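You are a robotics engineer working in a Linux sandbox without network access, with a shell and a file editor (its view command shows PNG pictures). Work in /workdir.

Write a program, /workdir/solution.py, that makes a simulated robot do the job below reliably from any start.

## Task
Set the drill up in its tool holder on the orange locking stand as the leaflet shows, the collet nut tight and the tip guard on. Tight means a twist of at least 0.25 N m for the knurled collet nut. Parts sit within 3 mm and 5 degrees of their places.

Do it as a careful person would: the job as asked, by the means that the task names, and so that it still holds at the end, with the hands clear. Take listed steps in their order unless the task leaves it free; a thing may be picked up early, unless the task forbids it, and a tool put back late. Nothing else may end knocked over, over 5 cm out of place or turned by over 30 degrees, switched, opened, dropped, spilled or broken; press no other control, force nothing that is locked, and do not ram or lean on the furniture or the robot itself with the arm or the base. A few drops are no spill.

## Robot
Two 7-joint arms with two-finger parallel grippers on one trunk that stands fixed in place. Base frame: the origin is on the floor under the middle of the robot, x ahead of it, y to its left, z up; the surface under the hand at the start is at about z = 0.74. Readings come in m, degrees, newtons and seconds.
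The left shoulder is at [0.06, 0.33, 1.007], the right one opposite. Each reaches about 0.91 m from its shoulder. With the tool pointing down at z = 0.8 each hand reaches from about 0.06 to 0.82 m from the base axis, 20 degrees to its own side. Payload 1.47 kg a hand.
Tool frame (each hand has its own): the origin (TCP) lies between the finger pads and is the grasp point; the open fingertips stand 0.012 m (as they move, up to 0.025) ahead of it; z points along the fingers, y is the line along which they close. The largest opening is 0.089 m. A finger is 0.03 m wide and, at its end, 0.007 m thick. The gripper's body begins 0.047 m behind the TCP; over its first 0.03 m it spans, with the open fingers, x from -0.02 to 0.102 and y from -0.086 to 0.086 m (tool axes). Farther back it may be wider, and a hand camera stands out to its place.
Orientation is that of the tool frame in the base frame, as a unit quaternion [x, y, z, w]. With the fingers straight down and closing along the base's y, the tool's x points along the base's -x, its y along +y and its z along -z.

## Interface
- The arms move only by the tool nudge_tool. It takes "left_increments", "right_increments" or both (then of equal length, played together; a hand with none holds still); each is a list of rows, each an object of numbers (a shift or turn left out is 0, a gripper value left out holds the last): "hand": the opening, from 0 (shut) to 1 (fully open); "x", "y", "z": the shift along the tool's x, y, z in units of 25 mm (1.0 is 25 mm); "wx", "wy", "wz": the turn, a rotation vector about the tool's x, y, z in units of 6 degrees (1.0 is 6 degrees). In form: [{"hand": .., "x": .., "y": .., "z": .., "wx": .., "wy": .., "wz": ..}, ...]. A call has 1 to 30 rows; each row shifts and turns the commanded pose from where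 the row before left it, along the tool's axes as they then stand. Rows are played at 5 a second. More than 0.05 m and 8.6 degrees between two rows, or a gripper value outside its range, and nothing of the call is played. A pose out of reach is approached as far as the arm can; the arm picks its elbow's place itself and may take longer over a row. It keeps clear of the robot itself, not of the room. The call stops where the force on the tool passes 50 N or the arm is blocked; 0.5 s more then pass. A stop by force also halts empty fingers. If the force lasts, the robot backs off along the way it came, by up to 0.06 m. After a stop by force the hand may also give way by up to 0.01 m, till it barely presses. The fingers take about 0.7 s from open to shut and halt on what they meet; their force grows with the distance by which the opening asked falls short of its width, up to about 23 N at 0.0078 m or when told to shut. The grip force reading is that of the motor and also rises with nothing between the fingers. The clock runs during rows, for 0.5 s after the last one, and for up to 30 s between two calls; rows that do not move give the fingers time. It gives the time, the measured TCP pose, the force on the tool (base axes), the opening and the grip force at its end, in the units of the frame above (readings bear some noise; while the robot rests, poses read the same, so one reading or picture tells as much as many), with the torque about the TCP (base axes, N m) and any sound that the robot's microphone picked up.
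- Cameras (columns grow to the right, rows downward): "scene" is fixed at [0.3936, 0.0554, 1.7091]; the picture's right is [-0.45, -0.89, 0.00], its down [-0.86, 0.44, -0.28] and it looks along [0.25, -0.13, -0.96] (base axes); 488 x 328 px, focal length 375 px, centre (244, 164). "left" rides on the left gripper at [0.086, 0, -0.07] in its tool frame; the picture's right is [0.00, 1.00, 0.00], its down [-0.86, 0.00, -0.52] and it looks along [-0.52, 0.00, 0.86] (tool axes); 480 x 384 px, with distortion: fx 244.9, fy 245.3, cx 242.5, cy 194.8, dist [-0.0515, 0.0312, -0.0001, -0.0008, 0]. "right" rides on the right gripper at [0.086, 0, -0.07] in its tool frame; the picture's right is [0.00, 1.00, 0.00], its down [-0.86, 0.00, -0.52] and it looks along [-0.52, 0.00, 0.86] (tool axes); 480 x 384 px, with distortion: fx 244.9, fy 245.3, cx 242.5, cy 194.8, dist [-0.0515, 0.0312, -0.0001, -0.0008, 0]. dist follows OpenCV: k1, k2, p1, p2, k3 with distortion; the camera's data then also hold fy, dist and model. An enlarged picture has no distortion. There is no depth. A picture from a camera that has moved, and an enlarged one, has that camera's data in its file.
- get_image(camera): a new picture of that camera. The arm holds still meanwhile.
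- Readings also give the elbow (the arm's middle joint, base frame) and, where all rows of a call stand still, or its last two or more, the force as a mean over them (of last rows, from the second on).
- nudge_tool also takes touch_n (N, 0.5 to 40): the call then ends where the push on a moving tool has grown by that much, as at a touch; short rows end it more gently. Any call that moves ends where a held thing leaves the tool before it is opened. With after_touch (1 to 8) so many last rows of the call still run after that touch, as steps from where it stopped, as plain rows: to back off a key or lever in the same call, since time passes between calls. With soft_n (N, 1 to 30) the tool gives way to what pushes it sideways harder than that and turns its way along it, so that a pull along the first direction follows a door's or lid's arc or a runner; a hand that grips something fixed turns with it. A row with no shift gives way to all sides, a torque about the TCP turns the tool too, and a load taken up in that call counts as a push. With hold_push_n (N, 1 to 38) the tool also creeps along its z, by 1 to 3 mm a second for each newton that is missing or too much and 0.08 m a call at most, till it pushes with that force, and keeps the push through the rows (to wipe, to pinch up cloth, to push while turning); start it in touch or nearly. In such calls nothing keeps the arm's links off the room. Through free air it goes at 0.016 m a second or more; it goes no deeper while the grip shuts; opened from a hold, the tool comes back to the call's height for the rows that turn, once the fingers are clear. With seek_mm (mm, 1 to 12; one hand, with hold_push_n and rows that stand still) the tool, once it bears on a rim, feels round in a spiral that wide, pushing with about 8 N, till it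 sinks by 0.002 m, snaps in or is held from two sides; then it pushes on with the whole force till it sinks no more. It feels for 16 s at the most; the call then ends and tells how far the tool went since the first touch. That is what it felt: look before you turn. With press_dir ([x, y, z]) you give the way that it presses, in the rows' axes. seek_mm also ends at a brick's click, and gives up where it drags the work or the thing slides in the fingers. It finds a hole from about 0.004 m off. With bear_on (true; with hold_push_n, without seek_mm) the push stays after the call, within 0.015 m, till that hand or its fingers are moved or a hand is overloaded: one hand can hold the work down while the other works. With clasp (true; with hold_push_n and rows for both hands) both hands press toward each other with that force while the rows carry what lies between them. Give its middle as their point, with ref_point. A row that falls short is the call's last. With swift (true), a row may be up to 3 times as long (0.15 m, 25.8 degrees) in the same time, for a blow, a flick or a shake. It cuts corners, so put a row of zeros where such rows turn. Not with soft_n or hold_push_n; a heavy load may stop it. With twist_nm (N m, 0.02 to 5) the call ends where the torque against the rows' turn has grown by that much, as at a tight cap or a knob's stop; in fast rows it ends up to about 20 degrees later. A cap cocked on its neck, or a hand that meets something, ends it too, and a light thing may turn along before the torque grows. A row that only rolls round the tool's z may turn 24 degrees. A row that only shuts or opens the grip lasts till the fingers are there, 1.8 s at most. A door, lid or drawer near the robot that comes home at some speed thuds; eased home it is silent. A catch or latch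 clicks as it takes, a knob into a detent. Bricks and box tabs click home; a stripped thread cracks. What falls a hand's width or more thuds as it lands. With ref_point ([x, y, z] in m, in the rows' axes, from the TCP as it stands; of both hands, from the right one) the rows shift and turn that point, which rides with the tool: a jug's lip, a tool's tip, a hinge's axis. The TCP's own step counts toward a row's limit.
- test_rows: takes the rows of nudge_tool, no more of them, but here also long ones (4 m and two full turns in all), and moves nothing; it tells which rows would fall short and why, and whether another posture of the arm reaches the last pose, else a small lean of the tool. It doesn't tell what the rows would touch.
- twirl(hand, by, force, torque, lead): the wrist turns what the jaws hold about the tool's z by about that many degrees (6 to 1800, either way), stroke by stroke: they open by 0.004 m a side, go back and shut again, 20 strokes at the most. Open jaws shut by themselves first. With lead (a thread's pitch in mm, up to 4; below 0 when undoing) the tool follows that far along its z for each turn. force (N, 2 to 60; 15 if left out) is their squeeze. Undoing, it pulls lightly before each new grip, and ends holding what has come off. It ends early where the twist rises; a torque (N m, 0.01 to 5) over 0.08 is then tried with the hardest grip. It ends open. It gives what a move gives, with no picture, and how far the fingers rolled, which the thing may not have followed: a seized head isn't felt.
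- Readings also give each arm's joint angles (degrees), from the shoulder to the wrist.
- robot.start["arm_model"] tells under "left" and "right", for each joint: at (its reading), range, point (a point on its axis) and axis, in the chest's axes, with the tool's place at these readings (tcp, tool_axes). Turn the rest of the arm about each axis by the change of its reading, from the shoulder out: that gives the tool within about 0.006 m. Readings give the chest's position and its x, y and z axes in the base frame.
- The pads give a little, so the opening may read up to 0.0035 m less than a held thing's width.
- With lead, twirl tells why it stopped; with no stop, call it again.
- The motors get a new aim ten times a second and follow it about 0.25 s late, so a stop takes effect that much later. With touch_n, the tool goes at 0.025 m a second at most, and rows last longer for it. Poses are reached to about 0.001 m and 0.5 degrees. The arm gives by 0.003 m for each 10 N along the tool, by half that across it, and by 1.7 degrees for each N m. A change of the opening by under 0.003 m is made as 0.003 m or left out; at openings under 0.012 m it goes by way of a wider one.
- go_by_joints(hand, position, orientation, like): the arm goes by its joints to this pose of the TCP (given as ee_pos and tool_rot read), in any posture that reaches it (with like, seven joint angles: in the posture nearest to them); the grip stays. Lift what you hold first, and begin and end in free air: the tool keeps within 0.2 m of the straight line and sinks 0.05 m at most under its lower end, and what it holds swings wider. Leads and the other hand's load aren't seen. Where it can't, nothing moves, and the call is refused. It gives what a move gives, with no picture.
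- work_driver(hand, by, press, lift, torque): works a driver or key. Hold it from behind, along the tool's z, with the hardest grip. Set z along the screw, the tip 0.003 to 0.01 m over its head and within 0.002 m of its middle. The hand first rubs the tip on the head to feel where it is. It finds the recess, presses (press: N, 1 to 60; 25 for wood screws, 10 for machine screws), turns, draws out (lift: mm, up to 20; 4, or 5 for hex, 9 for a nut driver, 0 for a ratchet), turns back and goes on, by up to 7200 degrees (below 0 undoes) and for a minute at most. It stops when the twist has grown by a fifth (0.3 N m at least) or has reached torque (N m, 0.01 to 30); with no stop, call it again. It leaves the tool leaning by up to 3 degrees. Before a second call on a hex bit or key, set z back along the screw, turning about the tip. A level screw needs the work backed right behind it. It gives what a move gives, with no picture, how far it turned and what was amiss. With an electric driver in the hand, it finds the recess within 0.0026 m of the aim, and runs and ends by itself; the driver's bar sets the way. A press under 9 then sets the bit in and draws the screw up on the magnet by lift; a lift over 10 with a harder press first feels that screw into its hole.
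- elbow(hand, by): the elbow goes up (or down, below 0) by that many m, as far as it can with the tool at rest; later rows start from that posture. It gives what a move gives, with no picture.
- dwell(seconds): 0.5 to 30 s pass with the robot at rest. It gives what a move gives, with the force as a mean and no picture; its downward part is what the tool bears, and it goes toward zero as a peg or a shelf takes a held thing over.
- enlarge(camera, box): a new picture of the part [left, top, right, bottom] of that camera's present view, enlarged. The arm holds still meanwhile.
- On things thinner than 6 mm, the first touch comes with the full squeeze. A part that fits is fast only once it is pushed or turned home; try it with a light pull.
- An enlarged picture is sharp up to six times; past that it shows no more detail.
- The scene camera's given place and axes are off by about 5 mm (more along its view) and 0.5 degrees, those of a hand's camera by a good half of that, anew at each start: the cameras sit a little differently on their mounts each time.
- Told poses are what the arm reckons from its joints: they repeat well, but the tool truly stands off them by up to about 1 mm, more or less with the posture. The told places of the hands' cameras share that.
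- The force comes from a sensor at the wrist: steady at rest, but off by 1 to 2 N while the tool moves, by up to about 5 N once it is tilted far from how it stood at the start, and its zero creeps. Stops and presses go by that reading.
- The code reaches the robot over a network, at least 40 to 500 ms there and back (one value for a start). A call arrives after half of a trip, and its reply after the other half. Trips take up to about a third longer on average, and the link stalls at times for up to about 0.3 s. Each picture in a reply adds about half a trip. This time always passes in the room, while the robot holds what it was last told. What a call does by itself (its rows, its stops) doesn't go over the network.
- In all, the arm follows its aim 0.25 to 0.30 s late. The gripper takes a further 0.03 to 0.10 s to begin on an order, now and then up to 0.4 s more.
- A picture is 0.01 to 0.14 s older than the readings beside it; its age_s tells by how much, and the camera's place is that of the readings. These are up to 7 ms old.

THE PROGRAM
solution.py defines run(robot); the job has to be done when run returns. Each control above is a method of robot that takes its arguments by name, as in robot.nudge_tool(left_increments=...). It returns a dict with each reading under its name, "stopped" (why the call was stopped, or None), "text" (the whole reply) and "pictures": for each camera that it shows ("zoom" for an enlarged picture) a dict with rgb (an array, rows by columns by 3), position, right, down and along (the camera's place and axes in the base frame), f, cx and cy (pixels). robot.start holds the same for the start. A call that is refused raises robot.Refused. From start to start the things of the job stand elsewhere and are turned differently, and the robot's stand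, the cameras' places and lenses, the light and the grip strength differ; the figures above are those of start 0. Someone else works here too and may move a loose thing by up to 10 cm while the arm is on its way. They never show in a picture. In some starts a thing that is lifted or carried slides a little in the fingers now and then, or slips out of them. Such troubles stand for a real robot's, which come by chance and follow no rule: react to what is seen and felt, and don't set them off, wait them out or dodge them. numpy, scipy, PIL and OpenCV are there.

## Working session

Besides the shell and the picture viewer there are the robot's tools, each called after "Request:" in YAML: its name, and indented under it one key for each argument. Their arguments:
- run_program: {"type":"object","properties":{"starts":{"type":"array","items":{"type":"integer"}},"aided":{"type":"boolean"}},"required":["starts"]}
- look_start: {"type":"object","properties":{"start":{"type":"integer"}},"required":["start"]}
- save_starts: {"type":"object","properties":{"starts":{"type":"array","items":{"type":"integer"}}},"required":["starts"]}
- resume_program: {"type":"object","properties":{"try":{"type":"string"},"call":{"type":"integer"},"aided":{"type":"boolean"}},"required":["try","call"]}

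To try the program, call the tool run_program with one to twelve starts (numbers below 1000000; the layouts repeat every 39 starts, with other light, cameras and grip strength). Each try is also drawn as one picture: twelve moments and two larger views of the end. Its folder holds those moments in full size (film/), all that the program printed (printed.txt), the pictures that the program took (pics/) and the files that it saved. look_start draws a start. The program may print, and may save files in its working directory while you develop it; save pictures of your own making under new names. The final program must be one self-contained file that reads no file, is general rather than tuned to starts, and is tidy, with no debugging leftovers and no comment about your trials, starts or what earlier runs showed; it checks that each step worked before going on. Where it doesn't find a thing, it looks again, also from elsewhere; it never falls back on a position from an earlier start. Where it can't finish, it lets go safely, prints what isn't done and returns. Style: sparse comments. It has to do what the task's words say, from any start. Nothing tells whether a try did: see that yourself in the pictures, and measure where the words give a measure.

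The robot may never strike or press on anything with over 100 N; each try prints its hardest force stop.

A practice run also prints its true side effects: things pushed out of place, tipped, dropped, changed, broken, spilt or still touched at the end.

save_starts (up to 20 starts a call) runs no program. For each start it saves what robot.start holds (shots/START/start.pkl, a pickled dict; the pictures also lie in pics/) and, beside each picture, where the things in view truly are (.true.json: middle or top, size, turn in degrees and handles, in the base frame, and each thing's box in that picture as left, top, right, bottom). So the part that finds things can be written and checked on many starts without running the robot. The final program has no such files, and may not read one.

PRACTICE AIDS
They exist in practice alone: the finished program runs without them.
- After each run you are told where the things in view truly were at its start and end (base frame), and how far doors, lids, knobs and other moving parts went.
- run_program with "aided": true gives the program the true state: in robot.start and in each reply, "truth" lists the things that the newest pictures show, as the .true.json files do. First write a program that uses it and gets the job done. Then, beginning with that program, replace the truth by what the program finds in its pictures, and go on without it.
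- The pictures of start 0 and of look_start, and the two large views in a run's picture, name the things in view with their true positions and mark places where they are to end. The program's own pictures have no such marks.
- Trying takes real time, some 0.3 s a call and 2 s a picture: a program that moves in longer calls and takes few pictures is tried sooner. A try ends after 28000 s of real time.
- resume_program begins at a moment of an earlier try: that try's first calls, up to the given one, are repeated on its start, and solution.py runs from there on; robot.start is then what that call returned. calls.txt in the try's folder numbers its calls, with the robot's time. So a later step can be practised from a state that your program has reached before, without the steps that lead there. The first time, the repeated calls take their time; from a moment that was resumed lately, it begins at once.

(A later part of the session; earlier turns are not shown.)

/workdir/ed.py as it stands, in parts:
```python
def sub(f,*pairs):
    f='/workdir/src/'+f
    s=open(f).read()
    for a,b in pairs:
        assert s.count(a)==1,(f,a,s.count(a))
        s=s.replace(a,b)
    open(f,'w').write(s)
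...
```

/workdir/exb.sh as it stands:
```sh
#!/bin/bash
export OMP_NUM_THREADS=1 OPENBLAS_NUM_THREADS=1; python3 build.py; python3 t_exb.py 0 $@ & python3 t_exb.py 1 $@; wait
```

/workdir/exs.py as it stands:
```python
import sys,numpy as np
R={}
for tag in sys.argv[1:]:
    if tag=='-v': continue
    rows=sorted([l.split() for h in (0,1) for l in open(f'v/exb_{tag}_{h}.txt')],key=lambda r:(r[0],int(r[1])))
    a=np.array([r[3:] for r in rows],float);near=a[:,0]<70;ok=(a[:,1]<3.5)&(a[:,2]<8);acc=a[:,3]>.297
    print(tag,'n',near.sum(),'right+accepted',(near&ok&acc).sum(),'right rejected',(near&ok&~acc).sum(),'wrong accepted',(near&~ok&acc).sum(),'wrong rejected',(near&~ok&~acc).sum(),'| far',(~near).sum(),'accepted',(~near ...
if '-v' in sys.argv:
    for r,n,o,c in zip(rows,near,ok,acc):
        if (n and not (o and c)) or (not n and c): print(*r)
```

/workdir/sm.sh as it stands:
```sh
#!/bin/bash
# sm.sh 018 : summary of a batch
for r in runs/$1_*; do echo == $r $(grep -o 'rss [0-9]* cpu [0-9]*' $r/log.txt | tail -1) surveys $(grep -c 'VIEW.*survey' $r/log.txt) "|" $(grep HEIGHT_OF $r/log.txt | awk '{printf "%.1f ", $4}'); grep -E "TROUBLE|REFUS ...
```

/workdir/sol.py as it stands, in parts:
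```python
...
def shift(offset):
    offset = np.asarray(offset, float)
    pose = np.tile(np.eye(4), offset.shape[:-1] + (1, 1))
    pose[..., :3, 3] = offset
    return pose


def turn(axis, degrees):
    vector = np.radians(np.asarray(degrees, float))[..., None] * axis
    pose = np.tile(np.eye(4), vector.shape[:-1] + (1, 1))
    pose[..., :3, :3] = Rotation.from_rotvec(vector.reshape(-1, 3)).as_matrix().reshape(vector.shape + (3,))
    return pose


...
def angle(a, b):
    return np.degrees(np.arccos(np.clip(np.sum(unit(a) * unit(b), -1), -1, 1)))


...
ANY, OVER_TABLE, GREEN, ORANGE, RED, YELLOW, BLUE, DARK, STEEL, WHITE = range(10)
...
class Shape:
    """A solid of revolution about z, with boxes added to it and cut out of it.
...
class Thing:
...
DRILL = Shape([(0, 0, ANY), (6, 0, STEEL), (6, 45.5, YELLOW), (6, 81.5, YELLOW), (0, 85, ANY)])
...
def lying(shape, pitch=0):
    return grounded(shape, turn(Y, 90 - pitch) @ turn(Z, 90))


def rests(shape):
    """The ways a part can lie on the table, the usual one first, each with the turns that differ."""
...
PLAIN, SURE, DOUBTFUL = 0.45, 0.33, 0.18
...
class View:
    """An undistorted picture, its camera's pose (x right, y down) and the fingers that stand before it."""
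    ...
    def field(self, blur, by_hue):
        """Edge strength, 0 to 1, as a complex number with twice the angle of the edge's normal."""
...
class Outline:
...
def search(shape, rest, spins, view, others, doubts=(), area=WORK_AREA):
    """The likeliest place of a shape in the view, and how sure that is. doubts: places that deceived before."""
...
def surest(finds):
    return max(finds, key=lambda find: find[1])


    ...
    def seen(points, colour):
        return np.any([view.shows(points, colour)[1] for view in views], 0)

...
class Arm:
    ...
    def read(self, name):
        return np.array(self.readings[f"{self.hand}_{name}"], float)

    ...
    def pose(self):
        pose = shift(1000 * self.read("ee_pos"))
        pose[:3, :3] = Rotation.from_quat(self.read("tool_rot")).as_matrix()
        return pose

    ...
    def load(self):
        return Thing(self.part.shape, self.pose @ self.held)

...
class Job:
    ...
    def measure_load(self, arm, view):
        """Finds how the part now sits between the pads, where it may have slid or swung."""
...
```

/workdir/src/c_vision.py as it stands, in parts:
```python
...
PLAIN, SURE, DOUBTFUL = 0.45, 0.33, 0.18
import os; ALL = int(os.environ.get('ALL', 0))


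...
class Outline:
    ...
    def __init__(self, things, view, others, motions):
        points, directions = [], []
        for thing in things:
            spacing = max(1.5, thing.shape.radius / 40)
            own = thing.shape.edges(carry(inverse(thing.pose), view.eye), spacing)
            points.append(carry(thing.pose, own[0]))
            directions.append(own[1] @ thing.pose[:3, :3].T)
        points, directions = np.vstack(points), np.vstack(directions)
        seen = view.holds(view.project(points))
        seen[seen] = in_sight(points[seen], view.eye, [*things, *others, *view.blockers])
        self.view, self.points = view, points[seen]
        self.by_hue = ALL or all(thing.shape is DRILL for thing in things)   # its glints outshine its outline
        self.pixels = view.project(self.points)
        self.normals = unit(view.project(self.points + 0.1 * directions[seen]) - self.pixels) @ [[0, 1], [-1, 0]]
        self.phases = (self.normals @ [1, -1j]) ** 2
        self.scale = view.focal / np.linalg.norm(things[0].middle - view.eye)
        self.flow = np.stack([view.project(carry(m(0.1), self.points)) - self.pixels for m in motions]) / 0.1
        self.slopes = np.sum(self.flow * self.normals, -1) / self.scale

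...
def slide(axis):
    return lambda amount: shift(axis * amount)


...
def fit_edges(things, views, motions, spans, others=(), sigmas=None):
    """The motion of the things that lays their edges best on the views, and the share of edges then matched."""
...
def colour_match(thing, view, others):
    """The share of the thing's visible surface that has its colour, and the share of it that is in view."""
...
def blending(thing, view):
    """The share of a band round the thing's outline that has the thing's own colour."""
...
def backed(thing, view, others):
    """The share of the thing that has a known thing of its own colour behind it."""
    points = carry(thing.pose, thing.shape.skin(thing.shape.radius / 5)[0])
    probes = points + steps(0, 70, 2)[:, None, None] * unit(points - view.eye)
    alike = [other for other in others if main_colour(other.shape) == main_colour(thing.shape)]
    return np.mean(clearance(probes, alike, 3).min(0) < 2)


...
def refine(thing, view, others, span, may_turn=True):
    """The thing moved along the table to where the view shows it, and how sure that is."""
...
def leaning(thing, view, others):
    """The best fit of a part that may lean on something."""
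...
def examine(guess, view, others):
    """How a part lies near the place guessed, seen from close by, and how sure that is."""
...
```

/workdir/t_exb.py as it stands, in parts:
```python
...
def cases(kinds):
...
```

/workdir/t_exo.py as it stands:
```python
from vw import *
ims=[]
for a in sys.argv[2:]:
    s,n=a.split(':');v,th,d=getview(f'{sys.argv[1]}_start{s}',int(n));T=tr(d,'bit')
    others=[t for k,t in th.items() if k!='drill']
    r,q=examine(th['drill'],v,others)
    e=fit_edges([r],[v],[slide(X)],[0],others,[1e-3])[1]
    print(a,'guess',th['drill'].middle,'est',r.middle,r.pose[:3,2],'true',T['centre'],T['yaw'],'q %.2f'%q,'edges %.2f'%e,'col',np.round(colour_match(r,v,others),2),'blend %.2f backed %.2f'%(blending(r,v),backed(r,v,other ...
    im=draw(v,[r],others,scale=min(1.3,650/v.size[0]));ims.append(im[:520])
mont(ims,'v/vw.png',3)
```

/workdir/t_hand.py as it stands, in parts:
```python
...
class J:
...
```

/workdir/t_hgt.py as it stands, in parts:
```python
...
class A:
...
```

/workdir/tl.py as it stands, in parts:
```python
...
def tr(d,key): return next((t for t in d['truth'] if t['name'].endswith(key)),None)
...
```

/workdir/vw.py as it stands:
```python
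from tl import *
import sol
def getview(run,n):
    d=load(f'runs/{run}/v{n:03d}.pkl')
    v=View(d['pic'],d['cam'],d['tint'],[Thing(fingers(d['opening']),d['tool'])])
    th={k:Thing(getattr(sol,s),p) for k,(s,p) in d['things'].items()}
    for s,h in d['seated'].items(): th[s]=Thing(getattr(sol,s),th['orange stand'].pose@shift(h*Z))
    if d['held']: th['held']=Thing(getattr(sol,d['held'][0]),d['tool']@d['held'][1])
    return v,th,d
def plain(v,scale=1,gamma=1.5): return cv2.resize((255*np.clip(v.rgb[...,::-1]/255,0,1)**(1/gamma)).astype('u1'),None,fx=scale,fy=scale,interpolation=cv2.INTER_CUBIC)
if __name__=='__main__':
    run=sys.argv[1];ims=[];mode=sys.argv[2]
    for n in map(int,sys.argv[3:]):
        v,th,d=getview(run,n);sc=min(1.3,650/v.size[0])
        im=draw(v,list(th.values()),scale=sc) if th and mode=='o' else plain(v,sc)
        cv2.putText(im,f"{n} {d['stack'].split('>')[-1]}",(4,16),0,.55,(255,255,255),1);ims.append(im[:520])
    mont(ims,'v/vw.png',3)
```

View /workdir/v/vw.png

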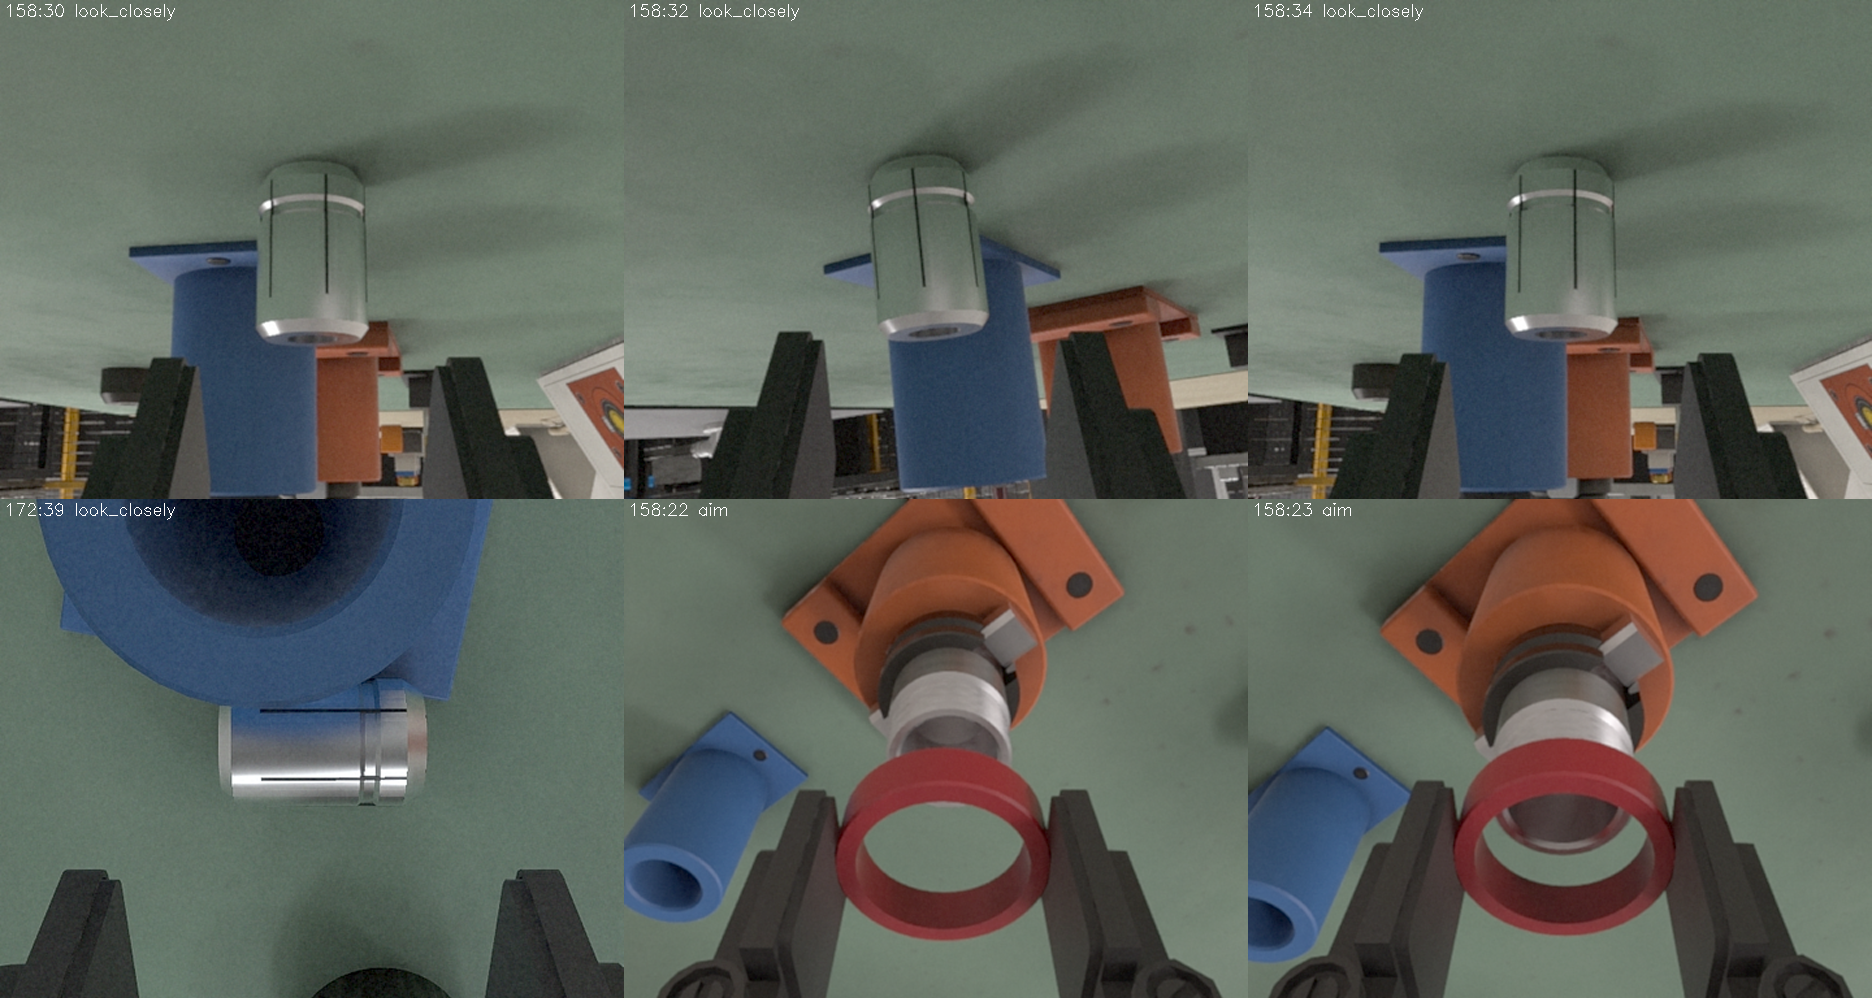

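```bash
cd /workdir; export OMP_NUM_THREADS=1 OPENBLAS_NUM_THREADS=1; python3 - <<'E'
from vw import *
for run,n,name in [('020_start158',30,'collet'),('020_start158',32,'collet'),('020_start158',34,'collet'),('020_start172',39,'collet'),('020_start170',68,'drill'),('020_start170',95,'drill'),('021_start205',36,'drill')]:
    v,th,d=getview(run,n);others=[t for k,t in th.items() if k!=name]
    r,q=refine(th[name],v,others,9);e=fit_edges([r],[v],[slide(X)],[0],others,[1e-3])[1]
    print(run,n,th[name].pose[:3,2],r.middle-th[name].middle,'q %.2f e %.2f'%(q,e),np.round(colour_match(r,v,others),2),'%.2f %.2f'%(blending(r,v),backed(r,v,others)))
    r,q=examine(th[name],v,others);print('    ',r.middle,r.pose[:3,2],'%.2f'%q, tr(d,'bit' if name=='drill' else name))
    r,q=leaning(r,v,others);print('    lean',r.middle,r.pose[:3,2],'%.2f'%q)
E
python3 t_exo.py 020 170:68 170:95 170:140 ; grep -E "EXAMINE|TROUBLE|HEIGHT_OF" runs/020_start158/log.txt | sed -n 18,40p | cut -c1-170
```

```text
020_start158 30 [ 0. -0. -1.] [-0.04  2.2   0.  ] q 0.09 e 0.44 [0.33 1.  ] 0.02 0.00
     [612.83 155.5  754.97] [ 0.24 -0.96 -0.14] 0.30 {'name': 'collet', 'centre': [0.621, 0.21, 0.76], 'size': [0.026, 0.026, 0.04], 'yaw': 126.0, 'tilt': 180, 'foot_top_z': [0.74, 0.78]}
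    lean [612.79 155.74 755.  ] [ 0.23 -0.96 -0.15] 0.30
020_start158 32 [ 0.1  -0.03 -0.99] [1.08 7.69 0.  ] q 0.11 e 0.29 [0.46 1.  ] 0.00 0.00
     [619.76 209.13 760.  ] [0. 0. 1.] 0.31 {'name': 'collet', 'centre': [0.621, 0.21, 0.76], 'size': [0.026, 0.026, 0.04], 'yaw': 126.0, 'tilt': 180, 'foot_top_z': [0.74, 0.78]}
    lean [622.01 212.74 760.99] [-0.06 -0.08  1.  ] 0.31
020_start158 34 [ 0. -0. -1.] [-0.14  2.47  0.  ] q 0.05 e 0.43 [0.27 1.  ] 0.02 0.00
     [612.68 157.19 755.05] [ 0.2  -0.97 -0.15] 0.28 {'name': 'collet', 'centre': [0.621, 0.21, 0.76], 'size': [0.026, 0.026, 0.04], 'yaw': 126.0, 'tilt': 180, 'foot_top_z': [0.74, 0.78]}
    lean [612.66 155.43 754.77] [ 0.22 -0.97 -0.12] 0.30
020_start172 39 [ 0.18 -0.98  0.  ] [ 5.8  -0.98  0.  ] q 0.10 e 0.31 [0.44 0.95] 0.05 0.00
     [590.47 154.69 754.84] [ 0.17 -0.98 -0.11] 0.34 {'name': 'collet', 'centre': [0.59, 0.153, 0.753], 'size': [0.026, 0.026, 0.04], 'yaw': 11.0, 'tilt': 90, 'foot_top_z': [0.738, 0.768]}
    lean [590.38 154.66 754.72] [ 0.18 -0.98 -0.11] 0.35
020_start170 68 [-0.78  0.63  0.  ] [-3.78  9.49  0.  ] q 0.05 e 0.26 [0.33 1.  ] 0.01 0.00
     [614.06  75.18 752.93] [ 0.82 -0.58  0.  ] 0.45 {'name': 'drill bit', 'centre': [0.611, 0.077, 0.756], 'size': [0.012, 0.012, 0.085], 'yaw': 48.0, 'tilt': 105, 'foot_top_z': [0.737, 0.775]}
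    lean [615.14  74.   757.16] [ 0.82 -0.58 -0.05] 0.44
020_start170 95 [-0.78  0.63  0.  ] [-6.66 11.24  0.  ] q 0.05 e 0.29 [0.32 1.  ] 0.00 0.00
     [614.51  75.02 752.93] [ 0.81 -0.58  0.  ] 0.45 {'name': 'drill bit', 'centre': [0.611, 0.077, 0.756], 'size': [0.012, 0.012, 0.085], 'yaw': 48.0, 'tilt': 105, 'foot_top_z': [0.737, 0.775]}
    lean [614.85  74.32 756.47] [ 0.82 -0.57 -0.07] 0.46
021_start205 36 [-0.21  0.98  0.  ] [ 9.24 -3.95  0.  ] q 0.00 e 0.32 [0. 1.] 0.01 0.00
     [ 809.05 -157.57  759.48] [ 0.17  0.96 -0.22] 0.45 {'name': 'drill bit', 'centre': [0.828, -0.15, 0.746], 'size': [0.012, 0.012, 0.085], 'yaw': -170.0, 'tilt': 90, 'foot_top_z': [0.738, 0.754]}
    lean [ 805.91 -156.42  761.38] [ 0.25  0.93 -0.28] 0.52
170:68 guess [647.09  45.52 745.93] est [614.06  75.18 752.93] [ 0.82 -0.58  0.  ] true [0.611, 0.077, 0.756] 48.0 q 0.45 edges 0.54 col [0.68 1.  ] blend 0.00 backed 0.00 dist 200 [480 384]
170:95 guess [647.14  46.03 745.93] est [614.51  75.02 752.93] [ 0.81 -0.58  0.  ] true [0.611, 0.077, 0.756] 48.0 q 0.45 edges 0.55 col [0.68 1.  ] blend 0.00 backed 0.00 dist 203 [480 384]
170:140 guess [646.54  45.34 745.93] est [614.59  74.9  752.93] [ 0.81 -0.58  0.  ] true [0.611, 0.077, 0.756] 48.0 q 0.46 edges 0.54 col [0.69 1.  ] blend 0.00 backed 0.00 dist 203 [480 384]
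[224 t376] EXAMINE 32 COLLET [619.8 209.1 760. ] ax [  0   0 100] TRUTH err [-1.2 -0.9  0. ] tilt 180 est 0.0 d [-2.4  1.6 -1.1] 178deg q0.31 3s
[228 t384] EXAMINE 33 COLLET [620.8 209.8 760. ] ax [   0    0 -100] TRUTH err [-0.2 -0.2  0. ] tilt 180 est 180.0 d [1.1 0.7 0. ] 180deg q0.60 4s
[232 t393] EXAMINE 34 COLLET [612.7 157.2 755. ] ax [ 20 -97 -15] TRUTH err [ -8.3 -52.8  -5. ] tilt 180 est 98.4 d [ -8.1 -52.6  -5. ] 82deg q0.28 5s
[250 t406] TROUBLE install>rearrange>take the collet could not be made out
[255 t428] EXAMINE 37 COLLET [620.3 212.2 760. ] ax [   0    0 -100] TRUTH err [-0.7  2.2  0. ] tilt 180 est 180.0 d [0.  2.3 0. ] 0deg q0.41 3s
[270 t462] EXAMINE 38 COLLET [401.7 178.6 753. ] ax [-49 -87   0] TRUTH err [-1.3 -0.4 -0. ] tilt 90 est 90.0 d [ 1.7 -1.4  0. ] 1deg q0.56 11s
[292 t498] HEIGHT_OF 102.77174141371802
[299 t511] EXAMINE 42 DRILL [ 640.9 -225.4  786.5] ax [  0   0 100] TRUTH err [ 0.9 -0.4  0.5] tilt 0 est 0.0 d [ 0.2 -0.6  0. ] 0deg q0.53 0s
[310 t527] TROUBLE install>insert>approach>travel practice drop of the drill
[313 t529] HEIGHT_OF None
[379 t580] TROUBLE install>take the drill is not to be seen
[384 t608] HEIGHT_OF None
[448 t655] TROUBLE install>take the drill is not to be seen
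[453 t685] HEIGHT_OF None
[517 t739] TROUBLE install>take the drill is not to be seen
[522 t768] HEIGHT_OF None
[586 t815] TROUBLE install>take the drill is not to be seen
[591 t838] HEIGHT_OF None
[655 t883] TROUBLE install>take the drill is not to be seen
[660 t908] HEIGHT_OF None
[731 t989] EXAMINE 97 DRILL [ 608.1 -106.5  745.9] ax [86 50  0] TRUTH err [  4.1  -8.5 -50.1] tilt 0 est 90.0 d [-37.5 -20.8   0. ] 168deg q0.26 2s
[797 t1040] TROUBLE install>rearrange>take the drill is not to be seen
```

View /workdir/v/vw.png

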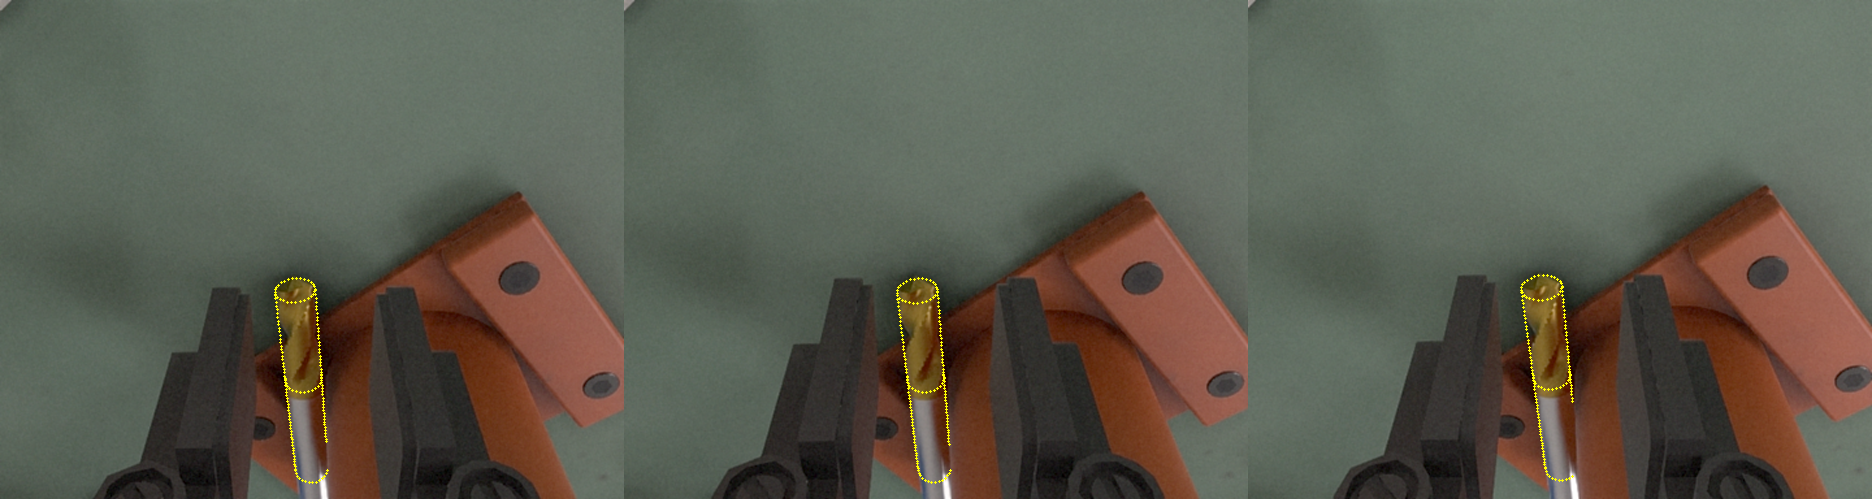

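```bash
cd /workdir; export OMP_NUM_THREADS=1 OPENBLAS_NUM_THREADS=1; cat > /tmp/e.py <<'E'
from ed import *
sub('c_vision.py',
("import os; ALL = int(os.environ.get('ALL', 0))\n",""),
("self.by_hue = ALL or all(","self.by_hue = all("))
E
PYTHONPATH=. python3 /tmp/e.py; cat t_hand.py t_hgt.py t_srch.py; ./exb.sh DRILLu u; python3 exs.py u -v
```

```text
from vw import *
import sol
class A:
    def __init__(s,d): s.pose=d['tool'];s.part=next(p for p in PARTS if p.shape is getattr(sol,d['held'][0]));s.held=d['held'][1]
    load=property(lambda s:Thing(s.part.shape,s.pose@s.held))
class J:
    def __init__(s,th): s.o=[t for k,t in th.items() if k!='held']
    def others(s): return s.o
S=[];f0=sol.surest
def sp(f):
    r=f0(f);S.append(r[1]);return r
sol.surest=sp
rng=np.random.default_rng(0)
KEY={"HOLDER": "holder", "RING": "ring", "COLLET": "collet", "DRILL": "bit", "NUT": "nut", "GUARD": "guard"}
for run in sys.argv[1:]:
    last=None
    for f in sorted(glob.glob(f'runs/{run}/v*.pkl')):
        d=load(f)
        if not d['held'] or d['held'][0]==last: continue
        last=d['held'][0];n=int(f[-7:-4]);v,th,d=getview(run,n);T=tr(d,KEY[last]);out=[]
        for pert in (0,1):
            a=A(d);S.clear()
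            if pert:
                g=carry(a.held,pinched(a.part,a.held).mean()*Z);pv=rng.uniform(-30,30);up=inverse(a.pose)[:3,2]
                a.held=shift(up*rng.uniform(0,8))@turn_about(g,Y,pv)@a.held
            try: Job.measure_load(J(th),a,v);e=a.load.middle-np.array(T['centre'])*1e3;out.append(f"{e.round(1)} tilt {angle(a.load.pose[:3,2],Z):.0f}/{T['tilt']} wide {S and round(S[0],2)}")
            except Trouble as e: out.append('FAIL')
        print(run[4:],n,last,out[0],'| pv %.0f'%pv,out[1],flush=True)
from vw import *
import sol
KEY={HOLDER:'holder',RING:'ring',COLLET:'collet',DRILL:'bit',NUT:'nut',GUARD:'guard'}
class A:
    class kinematics:
        easiest=staticmethod(lambda *a:(0,0))
    joints=0;pose=np.eye(4)
Q=[];s0=sol.sureness_of
def sp(*a): r=s0(*a);Q.append(r);return r
sol.sureness_of=sp
res={}
runs=[r[5:] for p in sys.argv[2:] for r in sorted(glob.glob(f'runs/{p}*'))]
for run in runs[int(sys.argv[1])::2]:
    for f in sorted(glob.glob(f'runs/{run}/v*.pkl')):
        d=load(f)
        if 'height_of' not in d['stack']: continue
        n=int(f[-7:-4]);v,th,d=getview(run,n)
        j=Job.__new__(Job);j.things={k:t for k,t in th.items() if k in d['things']};j.arms=[]
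        j.seated={p:d['seated'][s] for p in PARTS for s in d['seated'] if getattr(sol,s) is p.shape}
        part=PARTS[4] if 'tighten' in d['stack'] else PARTS[0] if 'turn_home' in d['stack'] else next(p for p in PARTS if p not in j.seated)
        j.travel=lambda *a,**k:0;j.leaflet=None
        j.look_at_stand=lambda arm,part:(v,j.measure_stand(v,[Thing(part.shape,j.seat(j.seated.get(part,part.seat)))],without=part))
        Q.clear();h=j.height_of(A,part);T=tr(d,KEY[part.shape])
        c=np.array(T['centre'])*1e3 if T else np.zeros(3);on=np.linalg.norm(c[:2]-j.seat(0)[:2,3])<12
        ht=c[2]-TABLE-part.shape.middle[2]
        res.setdefault((part.name,bool(on)),[]).append((max(Q),(h or 0)-ht if on else 0))
        if T and (on and (h is None or abs(h-ht)>2) or not on and h is not None): print(run,n,part.name,h and round(h,1),'true',on and ht,T['tilt'],'q%.2f'%max(Q),flush=True)
for k,r in sorted(res.items()):
    r=np.array(r);print(k,len(r),'q',np.percentile(r[:,0],[0,50,100]).round(2),'err',np.percentile(r[:,1],[0,50,100]).round(1))
from bench import *
res={}
runs=[r for r in RUNS if r[:3] in sys.argv[2:]]
for run,n,kind,v,d,here in cases(runs[int(sys.argv[1])::2],10):
    if kind!='survey': continue
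    th0=initial(run)
    if d['seated'] or any(tr(d,k) and k not in here for k in KEY): continue
    for k in ('holder','collet','nut','guard','ring'):
        t=th0[k];others=[x for j,x in th0.items() if j!=k and (j not in KEY or j=='bit' or x.shape.radius>t.shape.radius)]
        vis=colour_match(t,v,[x for j,x in th0.items() if j!=k])[1];t0=time.time()
        if vis>0.6:
            r=search(t.shape,*rests(t.shape)[0],v,others);ok=r[0] is not None and np.linalg.norm(r[0].middle-t.middle)<8
            res.setdefault((k,'true'),[]).append((r[1]*ok,time.time()-t0))
            if r[1]*ok<SURE: print(run,n,k,'vis %.2f'%vis,ok,'%.2f'%r[1],flush=True)
        elif vis<0.02 and k in ('holder','collet','nut') and n<5:
            r=surest(search(t.shape,a,b,v,others) for a,b in rests(t.shape))
            res.setdefault((k,'false'),[]).append((r[1],time.time()-t0))
            if r[0]: print(run,n,k,'FALSE',r[0].middle.round(),'%.2f'%r[1],flush=True)
for k,r in sorted(res.items()):
    r=np.array(r);print(k,len(r),'q',np.percentile(r[:,0],[0,10,50,100]).round(2),'time',np.percentile(r[:,1],[50,100]).round(1))
u n 85 right+accepted 69 right rejected 0 wrong accepted 13 wrong rejected 3 | far 1 accepted 0 | med err 1.00 q 0.50 t 1.0
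019_start135 25 DRILL 3.0 3.6 0 0.51 0.1
020_start158 97 DRILL 66.2 16.2 0 0.32 3.1
020_start161 42 DRILL 38.7 14.3 0 0.41 2.7
020_start161 48 DRILL 66.7 39.0 90 0.20 3.0
020_start161 49 DRILL 39.2 15.2 0 0.46 2.3
020_start161 55 DRILL 67.1 39.0 90 0.21 2.3
020_start161 56 DRILL 39.4 14.7 0 0.41 2.8
020_start161 58 DRILL 46.2 44.1 90 0.00 3.5
020_start161 60 DRILL 46.6 2.0 17 0.44 4.6
020_start161 67 DRILL 68.3 3.0 23 0.58 4.0
020_start161 68 DRILL 41.2 7.9 0 0.44 3.0
020_start169 55 DRILL 24.8 52.3 13 0.43 3.6
020_start169 60 DRILL 24.8 50.1 0 0.37 1.9
020_start169 65 DRILL 24.8 50.1 0 0.38 2.4
020_start169 70 DRILL 24.7 50.5 0 0.35 2.7
020_start169 75 DRILL 24.7 38.6 30 0.67 3.4
```

```bash
cd /workdir; export OMP_NUM_THREADS=1 OPENBLAS_NUM_THREADS=1; cat > t_dh.py <<'E'
# drill in the rack, in the hand: error with and without hue edges
from vw import *
import sol,re
exec(open('t_hand.py').read().split("S=[];")[0])
hue=int(sys.argv[1]);f0=View.field.__wrapped__
View.field=lru_cache(7)(lambda s,b,h:f0(s,b,h and hue))
R={'rack':[],'hand':[],'hand2':[]}
for r in sorted(glob.glob('runs/018*')+glob.glob('runs/019*')+glob.glob('runs/021*')):
    run=r[5:]
    for l in open(r+'/log.txt'):
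        m=re.search(r'VIEW (\d+)',l)
        if m: n=int(m[1])
        if re.search(r'EXAMINE \d+ DRILL.*tilt 0 ',l):
            v,th,d=getview(run,n);t,q=examine(th['drill'],v,[t for k,t in th.items() if k!='drill'])
            e=t.middle-np.array(tr(d,'bit')['centre'])*1e3;R['rack'].append([*(e@d['tool'][:3,:3])[:2],e[2],q])
        if 'LOAD DRILL' in l:
            v,th,d=getview(run,n);a=A(d)
            try: Job.measure_load(J(th),a,v)
            except Trouble: print('FAIL',run,n);continue
            e=a.load.middle-np.array(tr(d,'bit')['centre'])*1e3;R['hand'].append([*(e@d['tool'][:3,:3])[:2],e[2],angle(a.load.pose[:3,2],Z)-tr(d,'bit')['tilt']])
            if np.linalg.norm(e)>3: print(hue,run,n,e)
for k,r in R.items():
    if r: r=np.array(r);print('hue',hue,k,len(r),'mean',r.mean(0),'sd',r.std(0),'min',r.min(0),'max',r.max(0))
E
python3 t_dh.py 0 > /tmp/o0 & python3 t_dh.py 1 > /tmp/o1; wait; cat /tmp/o0 /tmp/o1; sed -i 's/^        j.travel=lambda/        if len(sys.argv[1])>1 and part.shape is not DRILL: continue\n        j.travel=lambda/' t_hgt.py; python3 t_hgt.py 00 018 019 021 & python3 t_hgt.py 01 018 019 021; wait
```

```text
0 019_start135 26 [2.63 1.62 0.68]
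0 019_start135 27 [2.9  1.9  0.12]
hue 0 rack 36 mean [0.28 0.21 0.5  0.52] sd [0.5  1.   0.   0.03] min [-1.29 -3.31  0.5   0.47] max [1.37 1.9  0.5  0.59]
hue 0 hand 74 mean [ 0.29 -0.21 -0.42  0.04] sd [0.71 0.77 0.65 0.33] min [-1.91 -2.77 -2.13 -0.93] max [2.08 1.55 1.28 0.47]
1 019_start135 26 [2.68 1.6  0.77]
1 019_start135 27 [2.98 1.87 0.18]
hue 1 rack 36 mean [0.33 0.26 0.5  0.5 ] sd [0.49 1.   0.   0.03] min [-1.19 -3.34  0.5   0.45] max [1.49 1.98 0.5  0.58]
hue 1 hand 74 mean [ 0.29 -0.21 -0.27  0.04] sd [0.71 0.77 0.57 0.33] min [-1.93 -2.77 -1.52 -0.94] max [2.17 1.55 1.29 0.48]
018_start79 20 drill 101.3 true 103.5 0 q0.55
018_start82 20 drill 98.9 true 103.5 0 q0.49
018_start83 26 drill 101.0 true 103.5 0 q0.46
018_start85 22 drill 99.4 true 103.5 0 q0.54
018_start87 20 drill 100.9 true 103.5 0 q0.54
018_start88 21 drill 100.6 true 103.5 0 q0.50
018_start91 21 drill 100.6 true 103.5 0 q0.47
018_start93 22 drill 99.7 true 103.5 0 q0.47
018_start94 27 drill 100.0 true 103.5 0 q0.49
018_start95 21 drill 101.4 true 103.5 0 q0.50
019_start118 25 drill 99.4 true 103.5 0 q0.51
019_start121 20 drill 101.5 true 103.5 0 q0.46
019_start125 21 drill 99.8 true 103.5 0 q0.51
019_start128 20 drill 99.5 true 103.5 0 q0.46
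019_start130 25 drill 101.1 true 103.5 0 q0.50
019_start131 20 drill 98.9 true 103.5 0 q0.49
019_start132 26 drill 99.5 true 103.5 0 q0.50
021_start195 21 drill 101.1 true 103.5 0 q0.55
019_start136 22 drill 99.0 true 103.5 0 q0.50
021_start197 21 drill 100.4 true 103.5 0 q0.46
021_start196 23 drill 100.5 true 103.5 0 q0.55
021_start199 22 drill 99.4 true 103.5 0 q0.51
021_start203 23 drill 100.3 true 103.5 0 q0.52
021_start211 22 drill 99.0 true 103.5 0 q0.48
021_start214 25 drill 99.0 true 103.5 0 q0.49
('drill', True) 18 q [0.46 0.5  0.55] err [-4.5 -3.5  0.1]
021_start209 23 drill 99.2 true 103.5 0 q0.45
('drill', False) 5 q [0. 0. 0.] err [0. 0. 0.]
('drill', True) 17 q [0.45 0.51 0.55] err [-4.6 -2.4 -0.1]
```

```bash
cd /workdir; ./sm.sh 021 | grep == | cut -c1-150
```

```text
== runs/021_start195 rss 310 cpu 93 surveys 4 | 78.5 97.0 103.4 101.1 127.8 121.7 147.9
== runs/021_start196 rss 310 cpu 74 surveys 4 | 86.9 77.0 97.6 103.7 101.5 127.4 121.5 147.9
== runs/021_start197 rss 304 cpu 69 surveys 6 | 79.0 98.0 102.9 102.3 0.0 128.3 121.8 148.1
== runs/021_start199 rss 343 cpu 100 surveys 6 | 78.7 97.6 104.2 100.6 127.4 121.1 148.0
== runs/021_start201 rss 301 cpu 107 surveys 6 | 0.0 86.9 77.6 97.3 102.6 102.5 127.0 121.5 146.9
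== runs/021_start203 rss 302 cpu 86 surveys 6 | 76.4 96.9 102.3 100.8 127.0 121.3 147.1
== runs/021_start205 rss 370 cpu 309 surveys 38 | 0.0 86.5 77.4 97.6 0.0 102.6 0.0 0.0 0.0 0.0 0.0
== runs/021_start207 rss 309 cpu 89 surveys 6 | 78.2 96.8 103.3 102.0 127.3 121.6 147.9
== runs/021_start209 rss 305 cpu 83 surveys 4 | 78.6 97.6 104.1 101.8 127.0 120.8 147.3
== runs/021_start211 rss 310 cpu 81 surveys 4 | 77.0 96.7 103.1 101.3 126.9 121.3 148.0
== runs/021_start213 rss 300 cpu 78 surveys 4 | 77.8 95.8 103.3 102.7 126.8 121.4 147.6
== runs/021_start214 rss 314 cpu 73 surveys 4 | 87.4 77.7 97.4 103.1 101.6 127.6 121.8 147.7
```

```bash
cd /workdir; export OMP_NUM_THREADS=1 OPENBLAS_NUM_THREADS=1; cat > /tmp/t.py <<'E'
from t_exb import *
C=[c for c in cases(['DRILL']) if c[4]==90][::5];V=[]
for run,n,kind,true,tilt in C:
    v,th,d=getview(run,n)
    if 'drill' not in th or np.linalg.norm(th['drill'].middle-true)>4: continue
    others=[t for k,t in th.items() if k!='drill'];r,q=refine(th['drill'],v,others,5)
    if q>.45: V.append((v,r,others,true))
print(len(V))
for b,c in ((42.5,81.5),(43.5,81.5),(44.5,81.5),(45.5,81.5),(46.5,81.5),(45.5,80),(45.5,83)):
    sol.DRILL=Shape([(0, 0, ANY), (6, 0, STEEL), (6, b, YELLOW), (6, c, YELLOW), (0, 85, ANY)]);o=[]
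    for v,r,others,true in V:
        t,q=refine(Thing(sol.DRILL,r.pose),v,others,3);o.append((q,(t.middle-true)@t.pose[:3,2]))
    print(b,c,np.mean(o,0).round(3).tolist(),np.std(o,0))
E
PYTHONPATH=. python3 /tmp/t.py
```

```text
Traceback (most recent call last):
  File "/tmp/t.py", line 1, in <module>
    from t_exb import *
  File "/workdir/t_exb.py", line 2, in <module>
    from vw import *
  File "/workdir/vw.py", line 1, in <module>
    from tl import *
  File "/workdir/tl.py", line 1, in <module>
    from sol import *
  File "/workdir/sol.py", line 9, in <module>
    import cv2
ModuleNotFoundError: No module named 'cv2'
```

```bash
cd /workdir; export OMP_NUM_THREADS=1 OPENBLAS_NUM_THREADS=1; cp /tmp/t.py t_tmp.py; python3 t_tmp.py
```

```text
22
42.5 81.5 [0.489, 0.136] [0.05 0.7 ]
43.5 81.5 [0.508, 0.614] [0.05 0.88]
44.5 81.5 [0.544, 0.392] [0.03 0.74]
45.5 81.5 [0.544, -0.014] [0.03 0.69]
46.5 81.5 [0.518, -0.281] [0.03 0.84]
45.5 80 [0.519, 0.253] [0.03 0.86]
45.5 83 [0.509, -0.326] [0.04 0.68]
```

```bash
cd /workdir; export OMP_NUM_THREADS=1 OPENBLAS_NUM_THREADS=1; cat > t_ds.py <<'E'
# lying drill in survey views: t_ds.py hue
from vw import *
import sol,re
hue=int(sys.argv[1]);f0=View.field.__wrapped__
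View.field=lru_cache(7)(lambda s,b,h:f0(s,b,h and hue))
R=[];F=[];U=[]
for r in sorted(glob.glob('runs/019*')+glob.glob('runs/02*')):
    run=r[5:];seen={}
    if not glob.glob(r+'/log.txt'): continue
    for l in open(r+'/log.txt'):
        m=re.search(r'VIEW (\d+) \S*survey',l)
        if not m: continue
        n=int(m[1]);d=load(f'{r}/v{n:03d}.pkl');T=tr(d,'bit')
        if not T or 'orange stand' not in d['things'] or T['tilt']<60 or 'drill rack' not in d['things']: continue
        c=np.array(T['centre'])*1e3;key=(tuple((c/15).round()),d['hand'],tuple((d['cam'][:3,3]/30).round()))
        if key in seen or sum(k[0]==key[0] for k in seen)>=3: continue
        seen[key]=1;v,th,d=getview(run,n)
        if run.startswith('024'): th={k:t for k,t in th.items() if k not in d['seated']}
        others=[t for k,t in th.items() if k!='drill']
        t=Thing(DRILL,shift(c*[1,1,0])@turn(Z,T['yaw']+90)@lying(DRILL));vis=colour_match(t,v,others)[1]
        f,q=surest(search(DRILL,a,b,v,others) for a,b in rests(DRILL));e=np.linalg.norm(f.middle-c) if f else 999
        (R if vis>.7 else F).append((e,q))
        if vis>.7 and (e>12 or q<SURE) or e>12 and q>.27: print(run,n,'vis %.2f e %.0f q %.2f'%(vis,e,q),c,flush=True)
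R=np.array(R);F=np.array(F)
print('hue',hue,'visible',len(R),'right&sure',((R[:,0]<12)&(R[:,1]>SURE)).sum(),'right',(R[:,0]<12).sum(),'wrong&sure',((R[:,0]>12)&(R[:,1]>SURE)).sum(),'hidden',len(F),'wrong&sure',((F[:,0]>12)&(F[:,1]>SURE)).sum())
E
python3 t_ds.py 0 > /tmp/o0 & python3 t_ds.py 1 > /tmp/o1; wait; tail -1 /tmp/o0; cat /tmp/o1
```

```text
hue 0 visible 93 right&sure 57 right 83 wrong&sure 1 hidden 62 wrong&sure 1
021_start205 39 vis 0.61 e 16 q 0.48 [ 828. -150.  746.]
024_start234 10 vis 1.00 e 4 q 0.30 [628.  73. 746.]
024_start236 16 vis 1.00 e 999 q 0.00 [525. -47. 746.]
024_start236 25 vis 1.00 e 3 q 0.22 [525. -57. 746.]
024_start236 88 vis 0.99 e 3 q 0.20 [529. -75. 746.]
024_start243 7 vis 0.81 e 1 q 0.28 [ 577. -101.  746.]
024_start243 12 vis 0.70 e 2 q 0.31 [ 577. -115.  746.]
024_start243 30 vis 1.00 e 52 q 0.43 [ 579. -144.  746.]
hue 1 visible 93 right&sure 86 right 91 wrong&sure 1 hidden 62 wrong&sure 1
```

```bash
cd /workdir; grep -h "PLAN tip guard" runs/021*/log.txt | cut -d']' -f2- | awk '{print $8,$9,$10,$11,$12,$13,$14}' | sort | uniq -c; grep -nE "ROOM|WALL|TROUBLE|EXAMINE" runs/024_start253/log.txt | sed -n 1,30p | cut -c1-200; grep -n -A12 "VIEW 20 " runs/024_start253/log.txt | cut -c1-220
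```

```text
     16 0 tip [ 0. -0. 5.] tilt
      6 8 tip [ 1.1 -0. 8.1] tilt
18:[18 t15] WALL drill leaflet 180 target [797.  -20.1 745.9]
25:[24 t55] EXAMINE 5 DRILL [ 640.4 -223.   786.5] ax [  0   0 100] TRUTH err [0.4 2.  0.5] tilt 0 est 0.0 d [-0.5  0.3  0. ] 0deg q0.53 0s
43:[40 t82] EXAMINE 6 DRILL [741.6 -41.4 745.9] ax [ -5 100   0] TRUTH err [-0.4  1.6 -0.1] tilt 90 est 90.0 d [ -0.5 -18.5   0. ] 170deg q0.44 3s
62:[67 t111] WALL placed {'name': 'drill bit', 'centre': [0.796, -0.044, 0.746], 'size': [0.012, 0.012, 0.085], 'yaw': 2.0, 'tilt': 90, 'foot_top_z': [0.737, 0.754]}
65:[67 t111] ROOM right cost 3.1 [787.4 -33.9 785.5] z [ 63.6  16.2 -75.4] x [-4.4 98.4 17.4] stroke [42.   1.9 -0. ]
71:[73 t129] EXAMINE 9 DRILL [800.3   2.1 745.9] ax [   4 -100    0] TRUTH err [ 4.3 46.1 -0.1] tilt 90 est 90.0 d [ 4.  44.8  0. ] 179deg q0.33 1s
72:[73 t129] ROOM right cost 3.3 [790.4   7.  791.3] z [ 62.5  41.1 -66.3] x [35.6 60.6 71.1] stroke [42.   1.9 -0. ]
76:[77 t136] EXAMINE 10 DRILL [801.  -42.8 745.9] ax [ -4 100   0] TRUTH err [ 5.   1.2 -0.1] tilt 90 est 90.0 d [  0.7 -45.    0. ] 180deg q0.51 4s
77:[77 t136] ROOM right cost 2.5 [787.4 -34.3 785.5] z [ 63.6  16.2 -75.4] x [-4.4 98.4 17.4] stroke [42.   1.9 -0. ]
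81:[81 t144] EXAMINE 11 DRILL [795.5 -48.8 745.9] ax [ -5 100   0] TRUTH err [-0.5 -4.8 -0.1] tilt 90 est 90.0 d [-5.5 -6.   0. ] 0deg q0.44 2s
82:[81 t144] ROOM right cost 2.4 [787.6 -40.  785.5] z [ 63.6  16.2 -75.4] x [-4.4 98.4 17.4] stroke [42.   1.9 -0. ]
102:[107 t172] ROOM right cost 3.7 [814.5 -43.1 772.6] z [ 52.2   0.3 -85.3] x [-65.2  64.6 -39.7] stroke [-76.5 -23.5   0. ]
108:[113 t188] EXAMINE 14 DRILL [794.6 -43.3 745.9] ax [ -4 100   0] TRUTH err [-1.4  0.7 -0.1] tilt 90 est 90.0 d [-1.8 -0.9  0. ] 0deg q0.59 1s
109:[113 t188] ROOM right cost 2.9 [811.4 -40.  772.6] z [ 52.2   0.5 -85.3] x [-65.4  64.4 -39.7] stroke [-76.4 -23.8   0. ]
134:[146 t233] EXAMINE 17 DRILL [731.9 -67.6 745.9] ax [-67  74   0] TRUTH err [-1.1  1.4 -0.1] tilt 90 est 90.0 d [-1.  -1.5  0. ] 0deg q0.52 2s
142:[152 t243] WALL result True
151:[158 t256] WALL drill drill rack 0 target [ 665.8 -247.6  745.9]
155:[161 t267] EXAMINE 18 DRILL [ 400.7 -261.3  745.9] ax [74 68  0] TRUTH err [ 1.7 -0.3 -0.1] tilt 90 est 90.0 d [ 0.7 -1.3  0. ] 3deg q0.42 2s
172:[176 t295] EXAMINE 19 DRILL [ 699.4 -248.   745.9] ax [ -4 100   0] TRUTH err [ 4.4  2.  -0.1] tilt 90 est 90.0 d [ 3.7 -0.2  0. ] 3deg q0.26 7s
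209:[248 t378] EXAMINE 28 DRILL [ 697.8 -248.   745.9] ax [ -1 100   0] TRUTH err [ 2.8  2.  -0.1] tilt 90 est 90.0 d [ 2.4 -0.4  0. ] 0deg q0.42 3s
227:[274 t405] WALL placed {'name': 'drill bit', 'centre': [0.668, -0.25, 0.746], 'size': [0.012, 0.012, 0.085], 'yaw': -179.0, 'tilt': 90, 'foot_top_z': [0.739, 0.753]}
230:[274 t405] ROOM right cost 13.8 [ 640.5 -256.5  769.8] z [ -0.4  34.2 -94. ] x [100.    1.2   0. ] stroke [55.   0.7  0. ]
235:[279 t418] EXAMINE 31 DRILL [ 669.2 -249.6  745.9] ax [ -1 100   0] TRUTH err [ 1.2  0.4 -0.1] tilt 90 est 90.0 d [-2.9 -1.4  0. ] 0deg q0.53 4s
236:[279 t418] ROOM right cost 10.5 [ 642.1 -258.2  770.9] z [ 71.7  21.4 -66.3] x [68.1 -1.3 73.2] stroke [ 53.3 -13.5   0. ]
242:[285 t426] EXAMINE 32 DRILL [ 668.5 -249.7  745.9] ax [  1 100   0] TRUTH err [ 0.5  0.3 -0.1] tilt 90 est 90.0 d [-0.7 -0.1  0. ] 2deg q0.43 2s
243:[285 t426] ROOM right cost 1.9 [ 680.  -186.3  769.9] z [  -0.   -0. -100.] x [96.9 24.7 -0. ] stroke [  27.1 -106.6    0. ]
249:[291 t435] EXAMINE 33 DRILL [ 669.7 -248.5  745.9] ax [ -4 100   0] TRUTH err [ 1.7  1.5 -0.1] tilt 90 est 90.0 d [1.2 1.2 0. ] 3deg q0.43 3s
250:[291 t435] ROOM right cost 13.8 [ 642.9 -254.6  771.6] z [ 64.7 -10.8 -75.4] x [ 67.8 -37.   63.5] stroke [55.   2.1  0. ]
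256:[297 t444] EXAMINE 34 DRILL [ 667.8 -250.4  745.9] ax [  0 100   0] TRUTH err [-0.2 -0.4 -0.1] tilt 90 est 90.0 d [-1.9 -1.9  0. ] 2deg q0.52 3s
257:[297 t444] ROOM right cost 10.8 [ 640.6 -258.7  770.9] z [ 71.9  20.6 -66.3] x [68.1 -2.  73.2] stroke [ 53.2 -14.1   0. ]
177:[187 t306] VIEW 20 close_in>look_closely>survey left lens [ 87.8  -2.6 -69.6] rss 679 cpu 140
178-[194 t308] VIEW 21 close_in>look_closely>survey right lens [ 85.9   1.3 -66.3] rss 679 cpu 140
179-[194 t308] LEAFLET [837.9 -84. ] -2.1
180-[194 t308] RECHECK failed drill
181-[194 t308] FIND drill None 8.5s
182-[195 t316]   go_by l [ 411.8  126.8 1104.6] F [0.6, 0.0, -0.1] w88.8   
183-[196 t317]   go_by r [ 412.  -128.5 1108.6] F [-0.5, 0.4, 0.0] w88.8   
184-[203 t318] VIEW 22 close_in>look_closely>survey left lens [ 87.8  -2.6 -69.6] rss 679 cpu 146
185-[210 t320] VIEW 23 close_in>look_closely>survey right lens [ 85.9   1.3 -66.3] rss 679 cpu 147
186-[210 t320] LEAFLET [837.9 -84. ] -2.1
187-[210 t320] RECHECK failed drill
188-[210 t320] FIND drill None 11.4s
189-[211 t329]   go_by l [ 571.2  357.3 1100.1] F [0.4, -0.1, 0.3] w88.8   
```

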